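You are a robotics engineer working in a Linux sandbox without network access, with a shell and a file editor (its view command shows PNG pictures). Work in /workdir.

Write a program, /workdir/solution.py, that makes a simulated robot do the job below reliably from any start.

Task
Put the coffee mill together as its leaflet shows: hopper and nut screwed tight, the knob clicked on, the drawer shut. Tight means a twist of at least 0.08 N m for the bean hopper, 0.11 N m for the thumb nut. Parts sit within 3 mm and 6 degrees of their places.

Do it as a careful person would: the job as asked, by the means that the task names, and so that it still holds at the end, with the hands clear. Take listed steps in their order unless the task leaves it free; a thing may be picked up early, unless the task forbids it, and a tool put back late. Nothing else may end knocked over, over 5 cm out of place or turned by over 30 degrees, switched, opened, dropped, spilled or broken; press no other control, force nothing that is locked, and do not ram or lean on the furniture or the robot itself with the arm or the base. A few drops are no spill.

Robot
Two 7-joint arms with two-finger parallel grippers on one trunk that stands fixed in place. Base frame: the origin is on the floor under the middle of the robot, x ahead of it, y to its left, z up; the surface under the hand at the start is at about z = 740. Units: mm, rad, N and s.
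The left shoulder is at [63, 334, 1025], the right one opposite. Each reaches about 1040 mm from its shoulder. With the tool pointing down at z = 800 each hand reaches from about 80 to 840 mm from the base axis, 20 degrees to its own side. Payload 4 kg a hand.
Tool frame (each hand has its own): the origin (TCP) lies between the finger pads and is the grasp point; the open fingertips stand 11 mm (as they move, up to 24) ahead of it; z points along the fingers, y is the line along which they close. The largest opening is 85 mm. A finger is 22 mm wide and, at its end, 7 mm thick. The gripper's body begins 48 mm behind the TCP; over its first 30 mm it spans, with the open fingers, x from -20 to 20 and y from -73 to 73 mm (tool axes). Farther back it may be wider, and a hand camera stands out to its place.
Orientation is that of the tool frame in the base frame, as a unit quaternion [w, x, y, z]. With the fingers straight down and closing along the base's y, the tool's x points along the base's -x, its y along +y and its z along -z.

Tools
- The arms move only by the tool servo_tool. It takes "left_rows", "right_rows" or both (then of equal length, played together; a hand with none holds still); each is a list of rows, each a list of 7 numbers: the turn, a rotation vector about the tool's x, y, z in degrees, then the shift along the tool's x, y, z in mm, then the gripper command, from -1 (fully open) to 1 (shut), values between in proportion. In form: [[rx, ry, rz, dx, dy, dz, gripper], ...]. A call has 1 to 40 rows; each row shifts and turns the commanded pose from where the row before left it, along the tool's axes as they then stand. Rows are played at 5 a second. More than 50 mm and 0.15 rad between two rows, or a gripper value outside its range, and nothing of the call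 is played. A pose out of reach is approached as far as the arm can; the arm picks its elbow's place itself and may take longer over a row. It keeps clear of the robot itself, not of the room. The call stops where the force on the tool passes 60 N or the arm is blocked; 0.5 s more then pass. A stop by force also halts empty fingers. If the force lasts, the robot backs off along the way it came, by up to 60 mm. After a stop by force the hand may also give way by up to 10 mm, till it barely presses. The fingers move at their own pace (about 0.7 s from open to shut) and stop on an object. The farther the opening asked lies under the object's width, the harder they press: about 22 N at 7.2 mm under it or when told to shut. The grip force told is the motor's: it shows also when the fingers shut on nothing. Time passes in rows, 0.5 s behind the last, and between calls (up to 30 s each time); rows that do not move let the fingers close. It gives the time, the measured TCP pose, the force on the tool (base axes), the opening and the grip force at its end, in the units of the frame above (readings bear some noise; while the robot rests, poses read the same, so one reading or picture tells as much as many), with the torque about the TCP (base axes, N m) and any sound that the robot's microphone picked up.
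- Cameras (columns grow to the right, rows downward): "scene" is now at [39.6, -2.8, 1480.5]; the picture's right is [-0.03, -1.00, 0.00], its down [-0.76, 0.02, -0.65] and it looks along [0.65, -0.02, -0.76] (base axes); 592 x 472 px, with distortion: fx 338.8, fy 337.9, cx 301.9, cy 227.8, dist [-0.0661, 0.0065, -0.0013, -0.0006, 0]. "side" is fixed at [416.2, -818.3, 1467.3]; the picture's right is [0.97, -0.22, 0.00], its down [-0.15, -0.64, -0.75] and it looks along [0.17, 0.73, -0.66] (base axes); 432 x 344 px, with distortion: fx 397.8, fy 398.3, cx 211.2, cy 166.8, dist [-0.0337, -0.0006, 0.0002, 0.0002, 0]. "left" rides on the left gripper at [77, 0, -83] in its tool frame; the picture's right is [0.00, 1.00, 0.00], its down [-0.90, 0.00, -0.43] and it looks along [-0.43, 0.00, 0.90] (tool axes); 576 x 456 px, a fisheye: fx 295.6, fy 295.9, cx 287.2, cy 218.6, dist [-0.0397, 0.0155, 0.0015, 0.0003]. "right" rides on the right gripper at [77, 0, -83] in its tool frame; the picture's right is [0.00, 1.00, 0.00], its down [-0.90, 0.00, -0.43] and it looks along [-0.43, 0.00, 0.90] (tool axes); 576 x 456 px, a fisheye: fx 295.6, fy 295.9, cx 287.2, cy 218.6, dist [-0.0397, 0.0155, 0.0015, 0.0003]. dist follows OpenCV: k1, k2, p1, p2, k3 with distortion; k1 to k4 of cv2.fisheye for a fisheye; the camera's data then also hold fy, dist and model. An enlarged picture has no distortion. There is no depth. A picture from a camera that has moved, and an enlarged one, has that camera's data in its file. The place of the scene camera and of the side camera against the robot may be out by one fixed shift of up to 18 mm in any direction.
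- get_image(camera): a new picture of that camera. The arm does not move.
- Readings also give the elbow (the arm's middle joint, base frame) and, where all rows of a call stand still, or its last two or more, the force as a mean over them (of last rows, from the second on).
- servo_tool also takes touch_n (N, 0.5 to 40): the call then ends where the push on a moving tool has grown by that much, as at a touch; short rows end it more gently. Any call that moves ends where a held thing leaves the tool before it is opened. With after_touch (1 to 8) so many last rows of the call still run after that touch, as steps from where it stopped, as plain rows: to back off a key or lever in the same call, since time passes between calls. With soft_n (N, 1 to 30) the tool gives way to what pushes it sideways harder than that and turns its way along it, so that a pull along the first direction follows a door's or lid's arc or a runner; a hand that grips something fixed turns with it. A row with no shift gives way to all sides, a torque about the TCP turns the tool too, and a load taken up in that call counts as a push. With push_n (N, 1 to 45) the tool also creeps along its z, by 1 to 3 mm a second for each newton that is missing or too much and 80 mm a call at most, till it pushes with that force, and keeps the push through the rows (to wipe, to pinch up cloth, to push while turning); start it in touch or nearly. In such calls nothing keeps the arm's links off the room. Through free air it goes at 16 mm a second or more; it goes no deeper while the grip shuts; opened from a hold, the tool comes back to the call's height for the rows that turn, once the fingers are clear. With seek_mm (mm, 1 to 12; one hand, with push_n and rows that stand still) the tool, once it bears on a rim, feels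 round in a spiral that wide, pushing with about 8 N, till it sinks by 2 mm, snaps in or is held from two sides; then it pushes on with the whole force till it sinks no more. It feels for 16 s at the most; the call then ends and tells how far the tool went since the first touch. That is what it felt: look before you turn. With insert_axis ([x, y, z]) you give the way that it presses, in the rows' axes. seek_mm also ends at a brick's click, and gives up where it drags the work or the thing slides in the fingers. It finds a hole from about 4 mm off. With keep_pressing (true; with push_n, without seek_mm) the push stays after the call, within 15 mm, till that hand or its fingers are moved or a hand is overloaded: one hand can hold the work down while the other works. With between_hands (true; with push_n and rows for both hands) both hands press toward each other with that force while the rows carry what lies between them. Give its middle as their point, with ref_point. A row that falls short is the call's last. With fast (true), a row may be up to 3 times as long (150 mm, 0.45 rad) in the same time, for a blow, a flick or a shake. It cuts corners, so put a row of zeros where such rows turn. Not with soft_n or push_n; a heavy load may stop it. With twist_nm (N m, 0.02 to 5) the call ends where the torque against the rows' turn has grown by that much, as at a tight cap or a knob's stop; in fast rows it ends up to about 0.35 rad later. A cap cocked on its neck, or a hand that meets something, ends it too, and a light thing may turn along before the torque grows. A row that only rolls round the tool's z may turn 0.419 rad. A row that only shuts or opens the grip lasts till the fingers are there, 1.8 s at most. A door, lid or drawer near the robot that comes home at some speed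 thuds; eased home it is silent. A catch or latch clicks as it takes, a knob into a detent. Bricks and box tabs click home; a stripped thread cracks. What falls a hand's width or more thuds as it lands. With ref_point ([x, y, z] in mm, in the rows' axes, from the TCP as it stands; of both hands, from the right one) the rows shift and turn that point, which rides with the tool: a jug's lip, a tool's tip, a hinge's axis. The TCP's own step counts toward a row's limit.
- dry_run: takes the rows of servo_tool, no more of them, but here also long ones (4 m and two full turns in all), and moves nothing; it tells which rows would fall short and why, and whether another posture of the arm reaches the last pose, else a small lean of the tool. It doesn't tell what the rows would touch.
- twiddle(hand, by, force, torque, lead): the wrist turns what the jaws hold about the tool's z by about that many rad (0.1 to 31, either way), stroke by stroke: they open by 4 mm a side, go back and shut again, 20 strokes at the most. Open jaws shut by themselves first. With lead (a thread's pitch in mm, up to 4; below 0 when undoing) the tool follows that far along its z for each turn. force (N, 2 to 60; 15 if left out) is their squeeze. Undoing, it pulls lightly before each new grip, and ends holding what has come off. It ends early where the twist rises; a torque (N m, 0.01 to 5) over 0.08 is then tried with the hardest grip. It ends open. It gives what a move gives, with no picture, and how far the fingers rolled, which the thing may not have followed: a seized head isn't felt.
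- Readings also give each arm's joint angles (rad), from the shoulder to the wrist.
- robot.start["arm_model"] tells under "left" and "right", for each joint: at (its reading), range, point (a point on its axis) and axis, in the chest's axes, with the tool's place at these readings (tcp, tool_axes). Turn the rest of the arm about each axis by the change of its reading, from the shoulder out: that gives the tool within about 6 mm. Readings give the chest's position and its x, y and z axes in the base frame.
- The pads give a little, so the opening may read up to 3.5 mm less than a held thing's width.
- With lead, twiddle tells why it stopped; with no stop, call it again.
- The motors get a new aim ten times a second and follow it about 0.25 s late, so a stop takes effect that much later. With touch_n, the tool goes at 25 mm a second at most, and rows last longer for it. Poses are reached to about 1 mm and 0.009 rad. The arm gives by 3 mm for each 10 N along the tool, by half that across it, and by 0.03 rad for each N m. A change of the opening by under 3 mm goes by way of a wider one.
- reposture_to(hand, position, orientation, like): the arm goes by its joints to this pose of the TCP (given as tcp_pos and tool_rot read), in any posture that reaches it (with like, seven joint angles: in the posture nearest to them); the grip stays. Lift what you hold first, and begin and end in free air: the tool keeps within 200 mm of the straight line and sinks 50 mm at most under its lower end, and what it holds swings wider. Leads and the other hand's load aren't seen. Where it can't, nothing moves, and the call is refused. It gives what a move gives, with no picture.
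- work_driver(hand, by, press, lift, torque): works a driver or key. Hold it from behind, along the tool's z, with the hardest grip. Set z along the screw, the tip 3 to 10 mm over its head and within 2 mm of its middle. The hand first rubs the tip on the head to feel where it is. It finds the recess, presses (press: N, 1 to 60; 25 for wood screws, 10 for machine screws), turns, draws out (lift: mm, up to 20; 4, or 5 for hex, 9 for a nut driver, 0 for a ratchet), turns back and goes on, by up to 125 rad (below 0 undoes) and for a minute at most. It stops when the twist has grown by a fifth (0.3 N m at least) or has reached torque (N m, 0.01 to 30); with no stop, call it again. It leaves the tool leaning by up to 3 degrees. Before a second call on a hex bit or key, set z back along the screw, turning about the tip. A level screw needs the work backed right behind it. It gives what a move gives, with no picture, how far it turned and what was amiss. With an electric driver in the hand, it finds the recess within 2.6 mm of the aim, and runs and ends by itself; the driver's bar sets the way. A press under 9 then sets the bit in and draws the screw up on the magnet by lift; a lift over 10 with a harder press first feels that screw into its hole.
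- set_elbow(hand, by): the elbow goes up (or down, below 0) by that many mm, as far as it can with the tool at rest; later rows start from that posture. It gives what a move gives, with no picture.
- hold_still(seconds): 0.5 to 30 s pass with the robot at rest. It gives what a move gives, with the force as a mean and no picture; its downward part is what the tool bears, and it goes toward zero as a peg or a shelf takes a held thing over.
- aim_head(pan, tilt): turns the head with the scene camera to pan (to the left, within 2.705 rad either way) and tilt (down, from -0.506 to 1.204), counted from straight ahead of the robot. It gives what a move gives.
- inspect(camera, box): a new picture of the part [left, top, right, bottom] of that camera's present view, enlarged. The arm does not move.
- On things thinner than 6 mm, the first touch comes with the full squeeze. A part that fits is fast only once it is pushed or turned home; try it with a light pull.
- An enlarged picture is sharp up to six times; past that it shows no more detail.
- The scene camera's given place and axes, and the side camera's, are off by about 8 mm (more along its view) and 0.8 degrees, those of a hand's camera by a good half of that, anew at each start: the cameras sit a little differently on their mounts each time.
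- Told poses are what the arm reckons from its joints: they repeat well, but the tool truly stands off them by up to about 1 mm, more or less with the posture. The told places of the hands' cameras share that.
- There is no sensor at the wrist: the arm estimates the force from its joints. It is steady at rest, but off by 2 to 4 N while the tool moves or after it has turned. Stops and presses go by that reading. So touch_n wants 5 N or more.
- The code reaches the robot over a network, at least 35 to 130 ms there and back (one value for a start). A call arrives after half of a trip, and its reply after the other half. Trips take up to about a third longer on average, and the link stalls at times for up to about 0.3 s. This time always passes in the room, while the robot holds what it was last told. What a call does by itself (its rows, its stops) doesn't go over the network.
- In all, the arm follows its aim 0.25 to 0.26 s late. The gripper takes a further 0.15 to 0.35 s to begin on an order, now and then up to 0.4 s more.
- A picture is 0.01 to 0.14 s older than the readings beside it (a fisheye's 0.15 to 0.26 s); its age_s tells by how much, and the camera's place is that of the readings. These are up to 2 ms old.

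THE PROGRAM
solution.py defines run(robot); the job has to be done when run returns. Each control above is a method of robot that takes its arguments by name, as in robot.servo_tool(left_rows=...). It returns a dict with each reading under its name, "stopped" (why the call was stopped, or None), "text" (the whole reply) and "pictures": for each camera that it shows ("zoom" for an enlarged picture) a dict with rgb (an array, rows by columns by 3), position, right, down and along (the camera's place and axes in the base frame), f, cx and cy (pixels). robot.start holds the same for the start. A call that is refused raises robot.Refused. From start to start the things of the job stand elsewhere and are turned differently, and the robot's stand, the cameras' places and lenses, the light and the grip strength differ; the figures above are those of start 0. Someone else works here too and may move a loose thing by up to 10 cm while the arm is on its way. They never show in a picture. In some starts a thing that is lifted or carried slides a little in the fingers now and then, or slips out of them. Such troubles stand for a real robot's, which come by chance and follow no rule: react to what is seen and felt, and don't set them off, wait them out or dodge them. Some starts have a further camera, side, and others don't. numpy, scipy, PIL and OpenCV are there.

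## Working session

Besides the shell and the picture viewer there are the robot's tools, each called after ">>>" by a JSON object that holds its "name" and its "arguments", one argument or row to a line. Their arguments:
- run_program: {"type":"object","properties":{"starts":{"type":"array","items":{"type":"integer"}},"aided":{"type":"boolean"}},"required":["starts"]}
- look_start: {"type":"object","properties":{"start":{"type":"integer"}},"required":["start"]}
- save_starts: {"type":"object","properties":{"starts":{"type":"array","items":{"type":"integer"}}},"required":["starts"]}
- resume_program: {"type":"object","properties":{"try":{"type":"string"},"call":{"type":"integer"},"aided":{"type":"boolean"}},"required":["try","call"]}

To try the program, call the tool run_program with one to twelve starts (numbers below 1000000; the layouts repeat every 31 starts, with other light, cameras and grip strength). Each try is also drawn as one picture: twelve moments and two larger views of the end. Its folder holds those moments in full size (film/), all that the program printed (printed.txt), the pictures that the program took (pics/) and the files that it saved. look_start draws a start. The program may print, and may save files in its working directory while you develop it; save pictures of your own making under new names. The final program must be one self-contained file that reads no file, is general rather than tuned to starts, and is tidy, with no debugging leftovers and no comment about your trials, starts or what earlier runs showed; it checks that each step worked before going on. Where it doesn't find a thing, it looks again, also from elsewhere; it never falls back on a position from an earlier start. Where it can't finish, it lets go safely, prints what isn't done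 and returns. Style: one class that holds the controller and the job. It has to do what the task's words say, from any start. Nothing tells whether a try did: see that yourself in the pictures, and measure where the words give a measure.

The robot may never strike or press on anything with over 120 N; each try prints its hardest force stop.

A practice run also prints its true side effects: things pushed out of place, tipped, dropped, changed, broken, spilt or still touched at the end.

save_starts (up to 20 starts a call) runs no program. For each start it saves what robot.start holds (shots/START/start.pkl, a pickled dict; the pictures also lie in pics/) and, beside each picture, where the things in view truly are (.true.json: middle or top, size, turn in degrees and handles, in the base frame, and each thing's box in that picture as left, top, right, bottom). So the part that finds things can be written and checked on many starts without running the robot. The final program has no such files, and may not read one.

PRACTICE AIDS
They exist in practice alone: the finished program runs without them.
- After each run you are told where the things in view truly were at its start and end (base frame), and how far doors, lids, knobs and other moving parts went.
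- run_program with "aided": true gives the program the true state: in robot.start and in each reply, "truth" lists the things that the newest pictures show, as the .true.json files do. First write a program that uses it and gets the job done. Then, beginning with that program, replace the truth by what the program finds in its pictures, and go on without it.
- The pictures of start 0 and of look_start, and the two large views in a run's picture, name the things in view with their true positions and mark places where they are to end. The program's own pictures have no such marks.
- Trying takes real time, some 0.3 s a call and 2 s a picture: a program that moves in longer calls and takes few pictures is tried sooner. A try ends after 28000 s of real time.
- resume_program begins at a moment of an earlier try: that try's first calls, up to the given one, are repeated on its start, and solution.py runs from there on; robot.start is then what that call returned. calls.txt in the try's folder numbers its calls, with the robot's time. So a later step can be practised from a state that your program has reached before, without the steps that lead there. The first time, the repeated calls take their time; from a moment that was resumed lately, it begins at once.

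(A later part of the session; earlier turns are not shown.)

```bash
cd /workdir; cat src/h_job.py
```

```text
    # ------------------------------------------------------------ the steps of the leaflet

    def place_case(self):
        """Stands the case where both hands reach it, with its opening toward the robot."""
        goal = self.set_down(self.fetch('case', self.mill_places), self.mill_places())
        views = []
        for hand in sorted(HANDS, key=lambda hand: self.is_at(hand, self.home(hand), 30, 20)):
            self.asked[hand] = WIDEST
            seen = self.watch(hand, self.middle('case'), RADIUS['case'] + 10, 3, skip=['case'], elevations=(35, 50, 65))
            self.places['case'] = facing(self.fit_mill(seen)[0], seen, self.screens('case'))[0]
            views += self.true_up(hand, seen)
        T, sureness = facing(self.places['case'], views, self.screens('case'))
        say('case stands', round(sureness, 2), T[:3, 3], round(heading(T[:3, 0]), 1), self.true('case'))
        self.places['case'] = levelled(T)
        if sureness < 1 or angle_between(T[:3, 0], goal[:3, 0]) > 30:
            raise RuntimeError('the case does not stand as it should')
        self.joined.append('case')

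    def drawer_out(self, distance):
        return self.places['case'] @ SEAT['drawer'] @ shift(0, -distance, 2.5)

    def insert_drawer(self):
        hand = self.fetch('drawer', lambda: [(self.drawer_out(38), 0)])
        self.bring_over(hand, [(self.drawer_out(112), 0)], 4)
        self.carry_to(hand, self.drawer_out(102), rest=2)
        for _ in range(2):
            self.carry_to(hand, self.drawer_out(30), step=4, rest=1, touch_n=6)
            short = np.linalg.norm((self.held_pose(hand) - self.drawer_out(30))[:3, 3])
            say('  drawer in', short, self.force(hand))
            if short < 5:
                self.carry_to(hand, shift(z=-2.2) @ self.drawer_out(30), step=1, rest=1)
                self.release(hand)
                return self.joined.append('drawer')
        self.carry_to(hand, self.drawer_out(112), step=8)
        raise RuntimeError('the drawer did not go into the case')

    def shut_drawer(self):
        """Pushes the drawer by its knob until the pictures show it shut."""
        hand = self.nearer_hand(self.middle('drawer'))
        for _ in range(4):
            self.measure_mill(hand)
            case = self.places['case']
            views = self.watch(hand, apply(case, (0, -75, 40)), 70, 2, skip=self.joined, elevations=(35, 50))
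            ways = np.outer(np.arange(-3, 60, 1.5), -case[:3, 1])
            self.places['drawer'] = matches(MODEL['drawer'], [case @ SEAT['drawer']], views, ways, 1.2, 4, self.screens('drawer'))[0]
            self.places['drawer'], share = self.refine('drawer', views, (0, 0, 0), (1.5, 1.5, 1, 1, 1, 2))
            out = (SEAT['drawer'] - inv(case) @ self.places['drawer'])[1, 3]
            say('  drawer out', round(out, 1), round(share, 2), self.true('drawer'))
            if share < LEAST_SURENESS * SURE['drawer']:
                self.drop_from_mill('drawer')
            if out < 1.5:
                return
            pushes = [case @ shift(0, -89.5, 34.3) @ turn(Z, yaw) @ DOWN @ shift(z=-fingertip(0)) for yaw in (-90, 90)]
            push = max(pushes, key=lambda T: self.room(hand, T))
            self.asked[hand] = 0.0
            self.reach(hand, pose(-(out + 14) * case[:3, 1]) @ push, rest=2)
            for _ in range(2):
                self.move(hand, push, step=3, rest=1, touch_n=9)
            self.move(hand, pose(-15 * case[:3, 1]) @ self.tcp(hand))
            self.places['drawer'] = case @ SEAT['drawer']
            self.asked[hand] = 0.0
            self.move(hand, shift(z=70) @ self.tcp(hand))
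            self.asked[hand] = WIDEST
        raise RuntimeError('the drawer does not shut')

    def drop_from_mill(self, name):
        self.joined.remove(name)
        self.forget(name)
        raise RuntimeError(f'the {name} is not on the mill')

    def seats(self, name):
        """The poses in which a part can go onto its mate. The spindle's square goes in on the case's diagonals."""
        mate, point = MATE[name]
        x, y, _ = apply(self.places[mate], point)
        height = self.places['case'][2, 3] + SEAT[name][2, 3] + PROUD.get(name, 0)
        yaw = heading(self.places['case'][:3, 0]) + 45 if name == 'spindle' else heading(self.places[mate][:3, 0])
        poses = [shift(x, y, height) @ turn(Z, yaw + angle) for angle in (SQUARE_ON if name in SQUARE else ANY_WAY)]
        return [(T, max(0, 20 - self.best_fork(T)[0]) / 3 if name == 'crank' else 0) for T in poses]

    def measure_mate(self, hand, name):
        self.measure_mill(hand)
        mate = MATE[name][0]
        if mate != 'case' and not self.measure(hand, mate):
            raise RuntimeError(f'the {mate} was not seen on the mill')

    def put_on(self, name):
        """Lowers a part onto its mate from above and checks that it lies there."""
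        if name == 'knob':
            self.turn_crank(45, 90, 15)
            self.clicked = False
        hand = self.fetch(name, lambda: self.seats(name))
        for again in range(3):
            if again:
                self.measure_mate(hand, name)
            top = max(apply(self.places[other], SKIN[other])[:, 2].max() for other in self.joined)
            seats = self.seats(name)
            clear = top + 5 - seats[0][0][2, 3]
            seat = self.bring_over(hand, seats, clear + 12)
            if again or self.mill_stands(hand):
                seat = pose(self.seats(name)[0][0][:3, 3], seat[:3, :3])
                self.carry_to(hand, shift(z=clear) @ seat, step=10, rest=2)
                threaded = name != 'bush' or self.feel_in(hand, shift(z=24) @ seat, 0)
                if threaded and name == 'bush':  # it now draws the loose spindle upright, over the hopper's bearing
                    seat[:2, 3] = self.places['case'][:2, 3]
                    self.lower(hand, shift(z=17) @ seat, 0, push=12)
                if threaded and self.feel_in(hand, seat):
                    break
                self.move(hand, shift(z=clear + 12 - (self.held_pose(hand) - seat)[2, 3]) @ self.tcp(hand), step=8)
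        else:
            raise RuntimeError(f'the {name} does not go on')
        self.release(hand)
        self.places[name] = seat
        self.asked[hand] = WIDEST
        if not self.measure(hand, name, 40):
            self.forget(name)
            raise RuntimeError(f'the {name} did not stay on the mill')
        if np.linalg.norm(self.middle(name) - apply(seat, MIDDLE[name])) > 4.5 or tilt(self.places[name]) > 6:
            raise RuntimeError(f'the {name} does not lie in its place')
        self.joined.append(name)

    def height_over_seat(self, hand, name):
        self.asked[hand] = WIDEST
        self.measure_mill(hand)
        if not self.measure(hand, name, 8):
            self.drop_from_mill(name)
        return (inv(self.places['case']) @ self.places[name] - SEAT[name])[2, 3]

    def upright_at(self, hand, point):
        """The tool pose at a point with the fingers down and the wrist in the middle of its range."""
        return min((tool_pose(point, yaw) for yaw in ANY_WAY), key=lambda T: abs(posture(hand, T)[1]))

    def screw(self, name):
        """Turns the hopper or the nut down till the twist shows it tight, and checks that it is fully home."""
        pitch, grip_height, twist = THREAD[name]
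        width = HOLDS[name][0][1]
        hand = self.hold_crank() if name == 'nut' else self.nearer_hand(self.middle(name))
        self.measure_mill(hand)
        if not self.measure(hand, name, 8):
            self.drop_from_mill(name)
        axis = apply(self.places[name], grip_height * Z) + fingertip(width) * Z
        over = self.upright_at(hand, axis) @ turn(Z, -STROKE / 2)
        if name == 'nut':
            self.steady_crank(OTHER[hand])
        self.asked[hand] = width + 12
        self.reach(hand, shift(z=55) @ over, rest=1)
        self.move(hand, over, step=6, rest=1, touch_n=8)
        tight, sunk = 0, 0.0
        for _ in range(int(PROUD[name] / pitch * 360 / STROKE) + 8):
            reply = self.call('twiddle', hand=hand, by=float(np.radians(STROKE)), force=15, torque=twist, lead=pitch)
            sunk = min(PROUD[name], sunk + reply['fingers rolled'] * pitch / 2 / np.pi)
            say('  twiddle', name, reply['fingers rolled'], reply['stopped'], self.tcp(hand)[:3, 3] - axis, np.degrees(self.now[hand + '_joint angles']), round(self.now['clock']), self.true(name), self.true('case'))
            tight = tight + 1 if 'torque asked' in (reply['stopped'] or '') else 0
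            if tight > 1 or self.opening(hand) < width:
                break
            self.move(hand, shift(z=-sunk) @ over, rest=1)
        self.draw_back(hand)
        self.places[name] = shift(z=-sunk) @ self.places[name]
        if self.steadying:
            self.move(hand, shift(z=40) @ self.tcp(hand))
            self.travel(hand, self.home(hand))
            self.draw_back(self.steadying)
            self.steadying = None
        if self.height_over_seat(hand, name) > 2.5 or tight < 2:
            raise RuntimeError(f'the {name} is not screwed home')

    def best_fork(self, crank):
        """The merit, hand and tool pose with which to set the fingers round the crank's pin, from the side."""
        pin, options = pose(apply(crank, PIN), levelled(crank)[:3, :3]), []
        for aside, lean in itertools.product(range(-45, 46, 15), (60, 70, 80)):
            T = pin @ turn(Z, aside) @ turn(Y, lean) @ DOWN @ turn(Z, 180) @ shift(z=8 - fingertip(14))
            gap = hull_distance(apply(T, hand_points(14)), self.places['case'], NUT_HAND)
            for hand in HANDS:
                room = self.room(hand, np.array([T, T @ shift(z=-45)])).min()
                options.append((min(room, 2 * gap - 20, 30) - abs(aside) / 5, hand, T))
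        return max(options, key=lambda option: option[0])

    def hold_crank(self):
        """Sees to it that one hand can steady the crank; gives the other, which is to turn the nut."""
        if self.best_fork(self.places['crank'])[0] < 8:
            angle = max(ANY_WAY, key=lambda a: self.best_fork(self.places['case'] @ turn(Z, a) @ SEAT['crank'])[0])
            self.turn_crank(angle, 360, 8)
        helper = self.best_fork(self.places['crank'])[1]
        self.asked[helper] = WIDEST
        self.measure_mill(helper)
        self.find_crank(helper)
        merit, helper, self.fork = self.best_fork(self.places['crank'])
        say('  fork', helper, merit)
        return OTHER[helper]

    def steady_crank(self, hand):
        """Sets the fingers loosely round the crank's pin, so that the spindle cannot turn with the nut."""
        self.asked[hand] = 16.0
        self.reach(hand, self.fork @ shift(z=-40), rest=1)
        self.steadying = hand
        self.move(hand, self.fork, step=8, rest=1, touch_n=8)
        if not self.is_at(hand, self.fork, 4):
            raise RuntimeError('the fingers did not get round the crank pin')

    def turn_crank(self, angle, period, tolerance):
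        """Leads the crank round by its pin or knob till it stands at this angle to the case, or one a period on.
        It goes a little too far and back, which leaves the setter in the middle of its play."""
        width, height = (32.0, 32.0) if 'knob' in self.joined else (8.2, 13.0)
        hand = self.nearer_hand(apply(self.places['crank'], PIN))
        for _ in range(5):
            self.asked[hand] = WIDEST
            self.measure_mill(hand)
            self.find_crank(hand)
            crank = levelled(self.places['crank'])
            rest = wrap(heading(self.places['case'][:3, 0]) + angle - heading(crank[:3, 0]), period)
            say('  crank off by', round(rest, 1), self.true('crank'))
            if abs(rest) < tolerance:
                return
            sweep, way = np.clip(rest, -140, 140), np.sign(rest)
            angles = [*np.linspace(0, sweep + 6 * way, int(abs(sweep) / 5) + 3), sweep + 2 * way, sweep - 1.5 * way]
            arcs = [[crank @ turn(Z, a) @ shift(PIN[0], 0, height + fingertip(width)) @ turn(Z, flip) @ DOWN for a in angles]
                    for flip in ACROSS]
            arc = max(arcs, key=lambda poses: self.room(hand, np.array(poses)).min())
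            self.asked[hand] = width + 10
            self.reach(hand, shift(z=35) @ arc[0], rest=1)
            self.move(hand, arc[0], step=6, rest=1, touch_n=8)
            self.set_opening(hand, width + 3)
            self.play(hand, arc[1:], rest=2)
            self.swing_crank(crank @ turn(Z, sweep))
            self.draw_back(hand)
        raise RuntimeError('the crank does not turn to its place')

    def swing_crank(self, T):
        """Notes that the crank, with the knob on it, now points the way that T does."""
        about = pose(self.places['crank'][:3, 3])
        change = about @ turn(Z, heading(T[:3, 0]) - heading(self.places['crank'][:3, 0])) @ inv(about)
        self.places.update({name: change @ self.places[name] for name in ('crank', 'knob') if name in self.joined})

    def find_crank(self, hand):
        """Measures which way the crank points."""
        views = self.watch(hand, self.places['crank'][:3, 3], 100, 2, skip=self.joined, elevations=(65, 80))
        screens = [(MODEL[name], self.places[name]) for name in ('nut',) if name in self.joined]
        whole = MODEL['crank'] + (placed(MODEL['knob'], inv(SEAT['crank']) @ SEAT['knob']) if 'knob' in self.joined else [])
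        turns = [self.places['crank'] @ turn(Z, angle) for angle in range(0, 360, 2)]
        self.swing_crank(matches(whole, turns, views, IN_PLACE, 1.5, 4, screens)[0])
        T, share = self.refine('crank', views, (0, 0, 0), (1, 1, 1, 2, 2, 3))
        say('  crank', round(share, 2), (inv(self.places['case']) @ T)[:3, 3], round(heading(T[:3, 0]), 1), round(tilt(T), 1), self.true('crank'))
        if share < 0.4 * SURE['crank']:
            raise RuntimeError('the crank was not seen on the mill')
        self.swing_crank(T)

    def click_knob(self):
        """Presses the knob down with shut fingers, harder each time till it has clicked, and checks its height."""
        hand = self.nearer_hand(self.middle('knob'))
        height = self.height_over_seat(hand, 'knob')
        if height > 2 or not self.clicked:
            over = self.upright_at(hand, apply(self.places['knob'], 40 * Z) + fingertip(0) * Z)
            self.asked[hand] = 0.0
            self.reach(hand, shift(z=15) @ over, rest=2)
            for push in (12, 18, 24):
                self.move(hand, shift(z=3) @ over, step=5, rest=1)
                self.move(hand, shift(z=-18) @ over, step=1, rest=1, touch_n=push)
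                say('  press', push, (self.tcp(hand) - over)[:3, 3], self.force(hand), self.clicked, self.true('knob'))
                if self.clicked:
                    break
            self.move(hand, shift(z=25) @ over, step=10)
            height = self.height_over_seat(hand, 'knob')
        if height > (2 if self.clicked else 0):
            raise RuntimeError('the knob does not click on')

    # ------------------------------------------------------------ the whole job

    def get_ready(self):
        for hand in HANDS:
            self.unwind(hand)
        for hand in HANDS:
            self.calibrate(hand)
        views = self.survey()
        self.find_boards(views)
        self.find_parts(views)

    def add(self, name):
        """One step of the leaflet, from wherever an earlier attempt at it has left off."""
        if name not in self.joined:
            dict(case=self.place_case, drawer=self.insert_drawer).get(name, lambda: self.put_on(name))()
        if name in THREAD:
            self.screw(name)
        dict(drawer=self.shut_drawer, knob=self.click_knob).get(name, lambda: None)()

    def steps(self):
        return [('find the parts', self.get_ready),
                *((f'fit the {name}', functools.partial(self.add, name)) for name in SEAT),
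                ('set the crank as the leaflet shows it', functools.partial(self.turn_crank, 2.5, 360, 2.5)),
                ('check that the drawer is shut', self.shut_drawer)]

    def persist(self, label, step):
        """Runs a step till it works, a few times at the most."""
        for _ in range(ATTEMPTS):
            try:
                step()
                return True
            except (RuntimeError, ValueError, self.robot.Refused) as trouble:
                print(f'{label}: {trouble}')
                say('!!', label, trouble, round(self.now['clock']))
                self.free_hands()
        return False

    def run(self):
        steps = self.steps()
        with contextlib.suppress(TimeoutError):
            for label, step in list(steps):
                if not self.persist(label, step):
                    break
                steps.pop(0)
                self.snap(label)
        self.calls = 0
        self.free_hands()
        print('Not done: ' + '; '.join(label for label, _ in steps) if steps else 'The coffee mill is put together.')


def run(robot):
    CoffeeMillJob(robot).run()
```

```bash
cd /workdir; awk 'length>124 && $0 !~ /^ *say\(/ {print FILENAME":"FNR": "length": "$0}' src/*.py; cat dev/ed.py
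```

```text
src/b_models.py:23: 132:     case=[square(65.8, 4.5, 11.5), box((-54.7, 54.7), (-52.2, 55), (14, 75)), box((-43.2, 43.2), (-52.2, 45), (14, 63.7), cut=True),
src/b_models.py:28: 125:             lathe([(0, 40.3), (4, 40.3), (4, 48.7), (9.6, 50.7), (9.6, 59), (6, 62), (0, 62)], shift(z=28.3) @ turn(X, 90))],
src/b_models.py:53: 126:     drawer=[slab((-42, 42), (-33, 62), (0, 45)), slab((-47, 47), (-41, -32), (0, 52)), slab((-10, 10), (-62, -40), (18, 38))],
src/b_models.py:63: 126: SKIN = {name: edges(model, 1e4 * Z, 16.0 if name in ('case', 'drawer', 'board') else 6.0)[0] for name, model in MODEL.items()}
src/b_models.py:97: 130: MATE = dict(drawer=('case', 0 * Z), ring=('case', 98 * Z), spindle=('ring', 24 * Z), hopper=('case', 98 * Z), knob=('crank', PIN),
src/b_models.py:116: 131: YAWS = dict(case=range(0, 360, 6), drawer=range(0, 360, 8), crank=range(0, 360, 10), setter=(0, 10, 20), board=range(-120, -59, 3))
src/b_models.py:118: 139: SURE = dict(case=0.33, housing=0.3, drawer=0.38, ring=0.5, spindle=0.4, hopper=0.45, bush=0.6, setter=0.45, crank=0.4, nut=0.55, knob=0.55)
src/b_models.py:130: 147:         leans = [turn(X, a) @ turn(Y, b) for a in (-135, -90, -45, 45, 90, 135, 180) for b in (0, -10 * (a == 180))] if fallen else tips(0, 13, 13)
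src/b_models.py:157: 165:     levels = (0,) if name in ('case', 'board') else (0, 8, 16) if name == 'setter' else (0, 8, 15, 22) if name == 'crank' else (0, 8) if tolerance > 2 else (0, 4, 8)
src/b_models.py:166: 125:             merits = (colour[likely] + 0.1) * (0.15 + edge_merits(MODEL[name], T, views, shifts[likely], tolerance, spacing))
src/b_models.py:198: 130:         if len(tried) < 10 and sum(np.linalg.norm(middle - other) < 20 for other in tried) < (3 if name in YAWS or fallen else 1):
src/b_models.py:227: 125:         T, share = settle(name, spun(name, T, views, screens) if name in SPINS else T, views, screens, (1.3, 0.8, 0.5, 0.35))
src/b_models.py:241: 134:     options = [settle('case', T @ turn(Z, a), views, screens, (3, 2, 1.3, 0.8, 0.5, 0.35), (3, 3, 2, 0.3, 0.3, 2)) for a in SQUARE_ON]
src/c_arm.py:17: 130: PROBES = [(0, 0, 0), (1.6, 0, 5), (-1.6, 0, -5), (0, 1.4, 9), (0, -1.4, -9), (3.2, 0, 0), (-3.2, 0, 0), (4.8, 0, 0), (-4.8, 0, 0)]
src/c_arm.py:93: 131:         leaning = np.array([turn(Y, lean) @ DOWN @ shift(aside, 0, depth - less - fingertip(width)) for lean, less, aside in ways])
src/e_ctl.py:113: 130:         options = np.array([pose(d * inward + max(0.0, height - T[2, 3]) * Z) @ T for d in sorted(range(-120, 200, 20), key=abs)])
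src/e_ctl.py:142: 130:         if other != self.steadying and not np.allclose(goal, self.home(hand)) and not self.is_at(other, self.home(other), 30, 20):
src/e_ctl.py:218: 130:                     options.append((T, way, 2 * min(free - min(radius, 20), 0) - distance / 8 - effort / 25 - tilt(T @ DOWN) / 6))
src/e_ctl.py:255: 125:                 corners = [(x, side * (width / 2 + 4) + y, tip + z) for x in (-11, 11) for y in (-12, 12) for z in (12, -44)]
src/f_find.py:165: 132:             self.move_mill(levelled(min((T @ turn(Z, a) for a in SQUARE_ON), key=lambda P: angle_between(P[:3, 0], before[:3, 0]))))
src/f_find.py:171: 131:         views = self.watch(hand, apply(self.places[name], focus + above / 4 * Z), radius + above / 3, 2, skip=self.joined + [name],
src/g_hold.py:34: 132:             costs = poorness + 4 * hands.index(hand) + angle_between(starts[:, :3, 2], -Z) / 15 + self.arm_cost(hand, starts, width)
src/g_hold.py:52: 126:         return [min([hull_distance(points, *thing) for thing in things], default=np.inf) for things in (loose, self.fixtures)]
src/g_hold.py:64: 126:                 options.append((T, abs(x) / 12 + abs(y) / 25 + abs(swivel) / 8 + max(0, 60 - loose) / 3 + max(0, 25 - ahead)))
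src/g_hold.py:75: 125:                       *(hull_distance(point[None] + 5 * Z, T, hull[1:] or hull) for T, hull in self.fixtures)) - RADIUS[name]
src/g_hold.py:86: 126:         leans = [turn(axis, a) for axis in ((X,) if name == 'crank' else (X, Y)) for a in (-90, 90)] if lying else [np.eye(4)]
src/g_hold.py:117: 130:                  for near, starts in ((True, matches(model, swings, [view], shifts, 0.7, 2 * spacing)[:3]), (False, swings[6:19]))
src/g_hold.py:164: 126:                  if all(hull_distance(apply(shift(z=rise) @ self.held_pose(hand), SKIN[name]), *thing) > 5 for thing in near)]
src/g_hold.py:288: 128:         as_it_hangs = [(shift(z=spot[2] - TABLE) @ resting(name, turn(Z, yaw) @ pose(rotation=now[:3, :3]), spot), 20 + penalty)
src/h_job.py:46: 133:             self.places['drawer'] = matches(MODEL['drawer'], [case @ SEAT['drawer']], views, ways, 1.2, 4, self.screens('drawer'))[0]
src/h_job.py:216: 125:             arcs = [[crank @ turn(Z, a) @ shift(PIN[0], 0, height + fingertip(width)) @ turn(Z, flip) @ DOWN for a in angles]
class Ed:
    def __init__(s,f): s.f='/workdir/src/'+f; s.t=open(s.f).read()
    def rep(s,a,b):
        assert s.t.count(a)==1,(s.f,s.t.count(a),a[:70]); s.t=s.t.replace(a,b); return s
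    def cut(s,a,b,new):
        assert s.t.count(a)==1,(s.f,s.t.count(a),a); i=s.t.index(a); j=s.t.index(b,i+1) if b else len(s.t); s.t=s.t[:i]+new+s.t[j:]; return s
    def __enter__(s): return s
    def __exit__(s,e,*a):
        if not e: open(s.f,'w').write(s.t)
```

```bash
cd /workdir; rm -rf /tmp/src_023pre; cp -r src /tmp/src_023pre; awk 'length>120 && length<=124 && $0 !~ /^ *say\(/ {print FILENAME":"FNR": "length": "$0}' src/*.py; sed -n 120,135p src/b_models.py
```

```text
src/a_geom.py:355: 121:             total += (sample(field, uv) * shown[..., None]).reshape(len(shifts), -1) @ doubled.astype(np.float32).ravel()
src/b_models.py:24: 121:           box((-60.7, 60.7), (-57.9, 60.7), (75, 85)), lathe([(0, 85), (26.85, 85), (26.85, 96.6), (25.5, 98), (0, 98)]),
src/b_models.py:30: 121:     spindle=[lathe([(0, 0), (13, 0), (13, 8.4), (6.9, 31.7), (5, 31.7), (5, 83.6), (0, 83.6)]), square(3.5, 83.6, 109.5),
src/b_models.py:32: 122:     hopper=[lathe([(27.3, 0), (31.7, 0), (31.7, 23.8), (45.7, 60.2), (41.8, 60.2), (28.7, 21.3), (21.8, 21.3), (21.8, 12),
src/b_models.py:36: 122:     bush=[lathe([(6.1, 0), (7.05, 0), (7.95, 0.9), (7.95, 12.9), (12.95, 12.9), (12.95, 23.1), (5.2, 23.1), (5.2, 0.9)])],
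src/b_models.py:39: 124:            rod(11.8, 0, 7.5, shift(79.6)), lathe([(0, 7.5), (4.1, 7.5), (4.1, 24.7), (3.3, 25.5), (0, 25.5)], shift(79.6))],
src/b_models.py:80: 124:     drawer=[((0, -36.3, 46), 8.0, ACROSS, 5.5), ((39.2, 5, 36), 4.9, (90, 270), 8.0), ((-39.2, 5, 36), 4.9, (90, 270), 8.0),
src/b_models.py:93: 123:             bush=shift(z=139.8), setter=shift(z=162.9), crank=shift(z=173), nut=shift(z=188.1), knob=shift(79.6, 0, 180.5))
src/b_models.py:232: 121:         T, share = settle(name, matches(MODEL[name], turns, views, grid(1.5, 8, 8, 2), 1, 4, screens)[0], views, screens)
src/c_arm.py:92: 121:         ways = np.array(list(itertools.product(leans, (0, 2.5, 5), (0,) if name in ('case', 'spindle') else (0, -4, 4))))
src/c_arm.py:107: 124:         gap = np.hypot(np.maximum(across, 0), np.maximum(beyond[:, 2], 0)) + np.minimum(np.maximum(across, beyond[:, 2]), 0)
src/e_ctl.py:223: 123:         return sorted((T for T, _, _ in chosen), key=lambda T: abs(posture(hand, T)[1] - posture(hand, self.tcp(hand))[1]))
src/e_ctl.py:261: 124:         T, share = fit(pairs, pose(shifts[merits.argmax()]), (3, 3, 3, 1, 1, 1), (1.5, 1.5, 1, 1, 0.7, 0.5, 0.3, 0.2, 0.15))
src/e_ctl.py:267: 121:         """Corrects the camera's noted aim, about the fingers, so that its pictures of the case agree with each other."""
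src/e_ctl.py:274: 121:             shares = [settle('case', self.places['case'], seen_from(mount), self.screens('case'))[1] for mount in mounts]
src/f_find.py:150: 121:         """Whether a picture from where the hand is shows the case where it was measured; if so, the two are averaged."""
src/g_hold.py:14: 121:         """How poor the room is for the hand at this grasp: over CRAMPED where it grazes, infinite where it cannot be."""
src/g_hold.py:197: 123:         """Lowers the held part onto a pose, or that far beyond, till it touches; gives how far above the pose it stops."""
src/h_job.py:238: 124:         whole = MODEL['crank'] + (placed(MODEL['knob'], inv(SEAT['crank']) @ SEAT['knob']) if 'knob' in self.joined else [])

def tips(least, most, step):
    """Turns that tip the z axis all round, by angles in this range."""
    return [turn(turn(Z, a)[:3, 0], angle) for angle in np.arange(least, most + 1, step)
            for a in np.linspace(0, 360, max(1, round(360 * np.sin(np.radians(angle)) / step)), endpoint=False)]


def attitudes(name, fallen):
    """The ways in which a part may rest: on its foot or nearly, or else fallen over."""
    if name == 'crank':
        leans = [turn(X, a) @ turn(Y, b) for a in (-135, -90, -45, 45, 90, 135, 180) for b in (0, -10 * (a == 180))] if fallen else tips(0, 13, 13)
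    elif name in ('case', 'drawer'):
        leans = [turn(axis, a) for axis in (X, Y) for a in (-12, 12)] if fallen else [np.eye(4)]
        if name == 'drawer' and fallen:
            leans += [turn(Y, 90) @ turn(Z, -3), turn(Y, -90) @ turn(Z, 3), turn(X, -90), turn(X, 184)]
    elif name == 'spindle':
```

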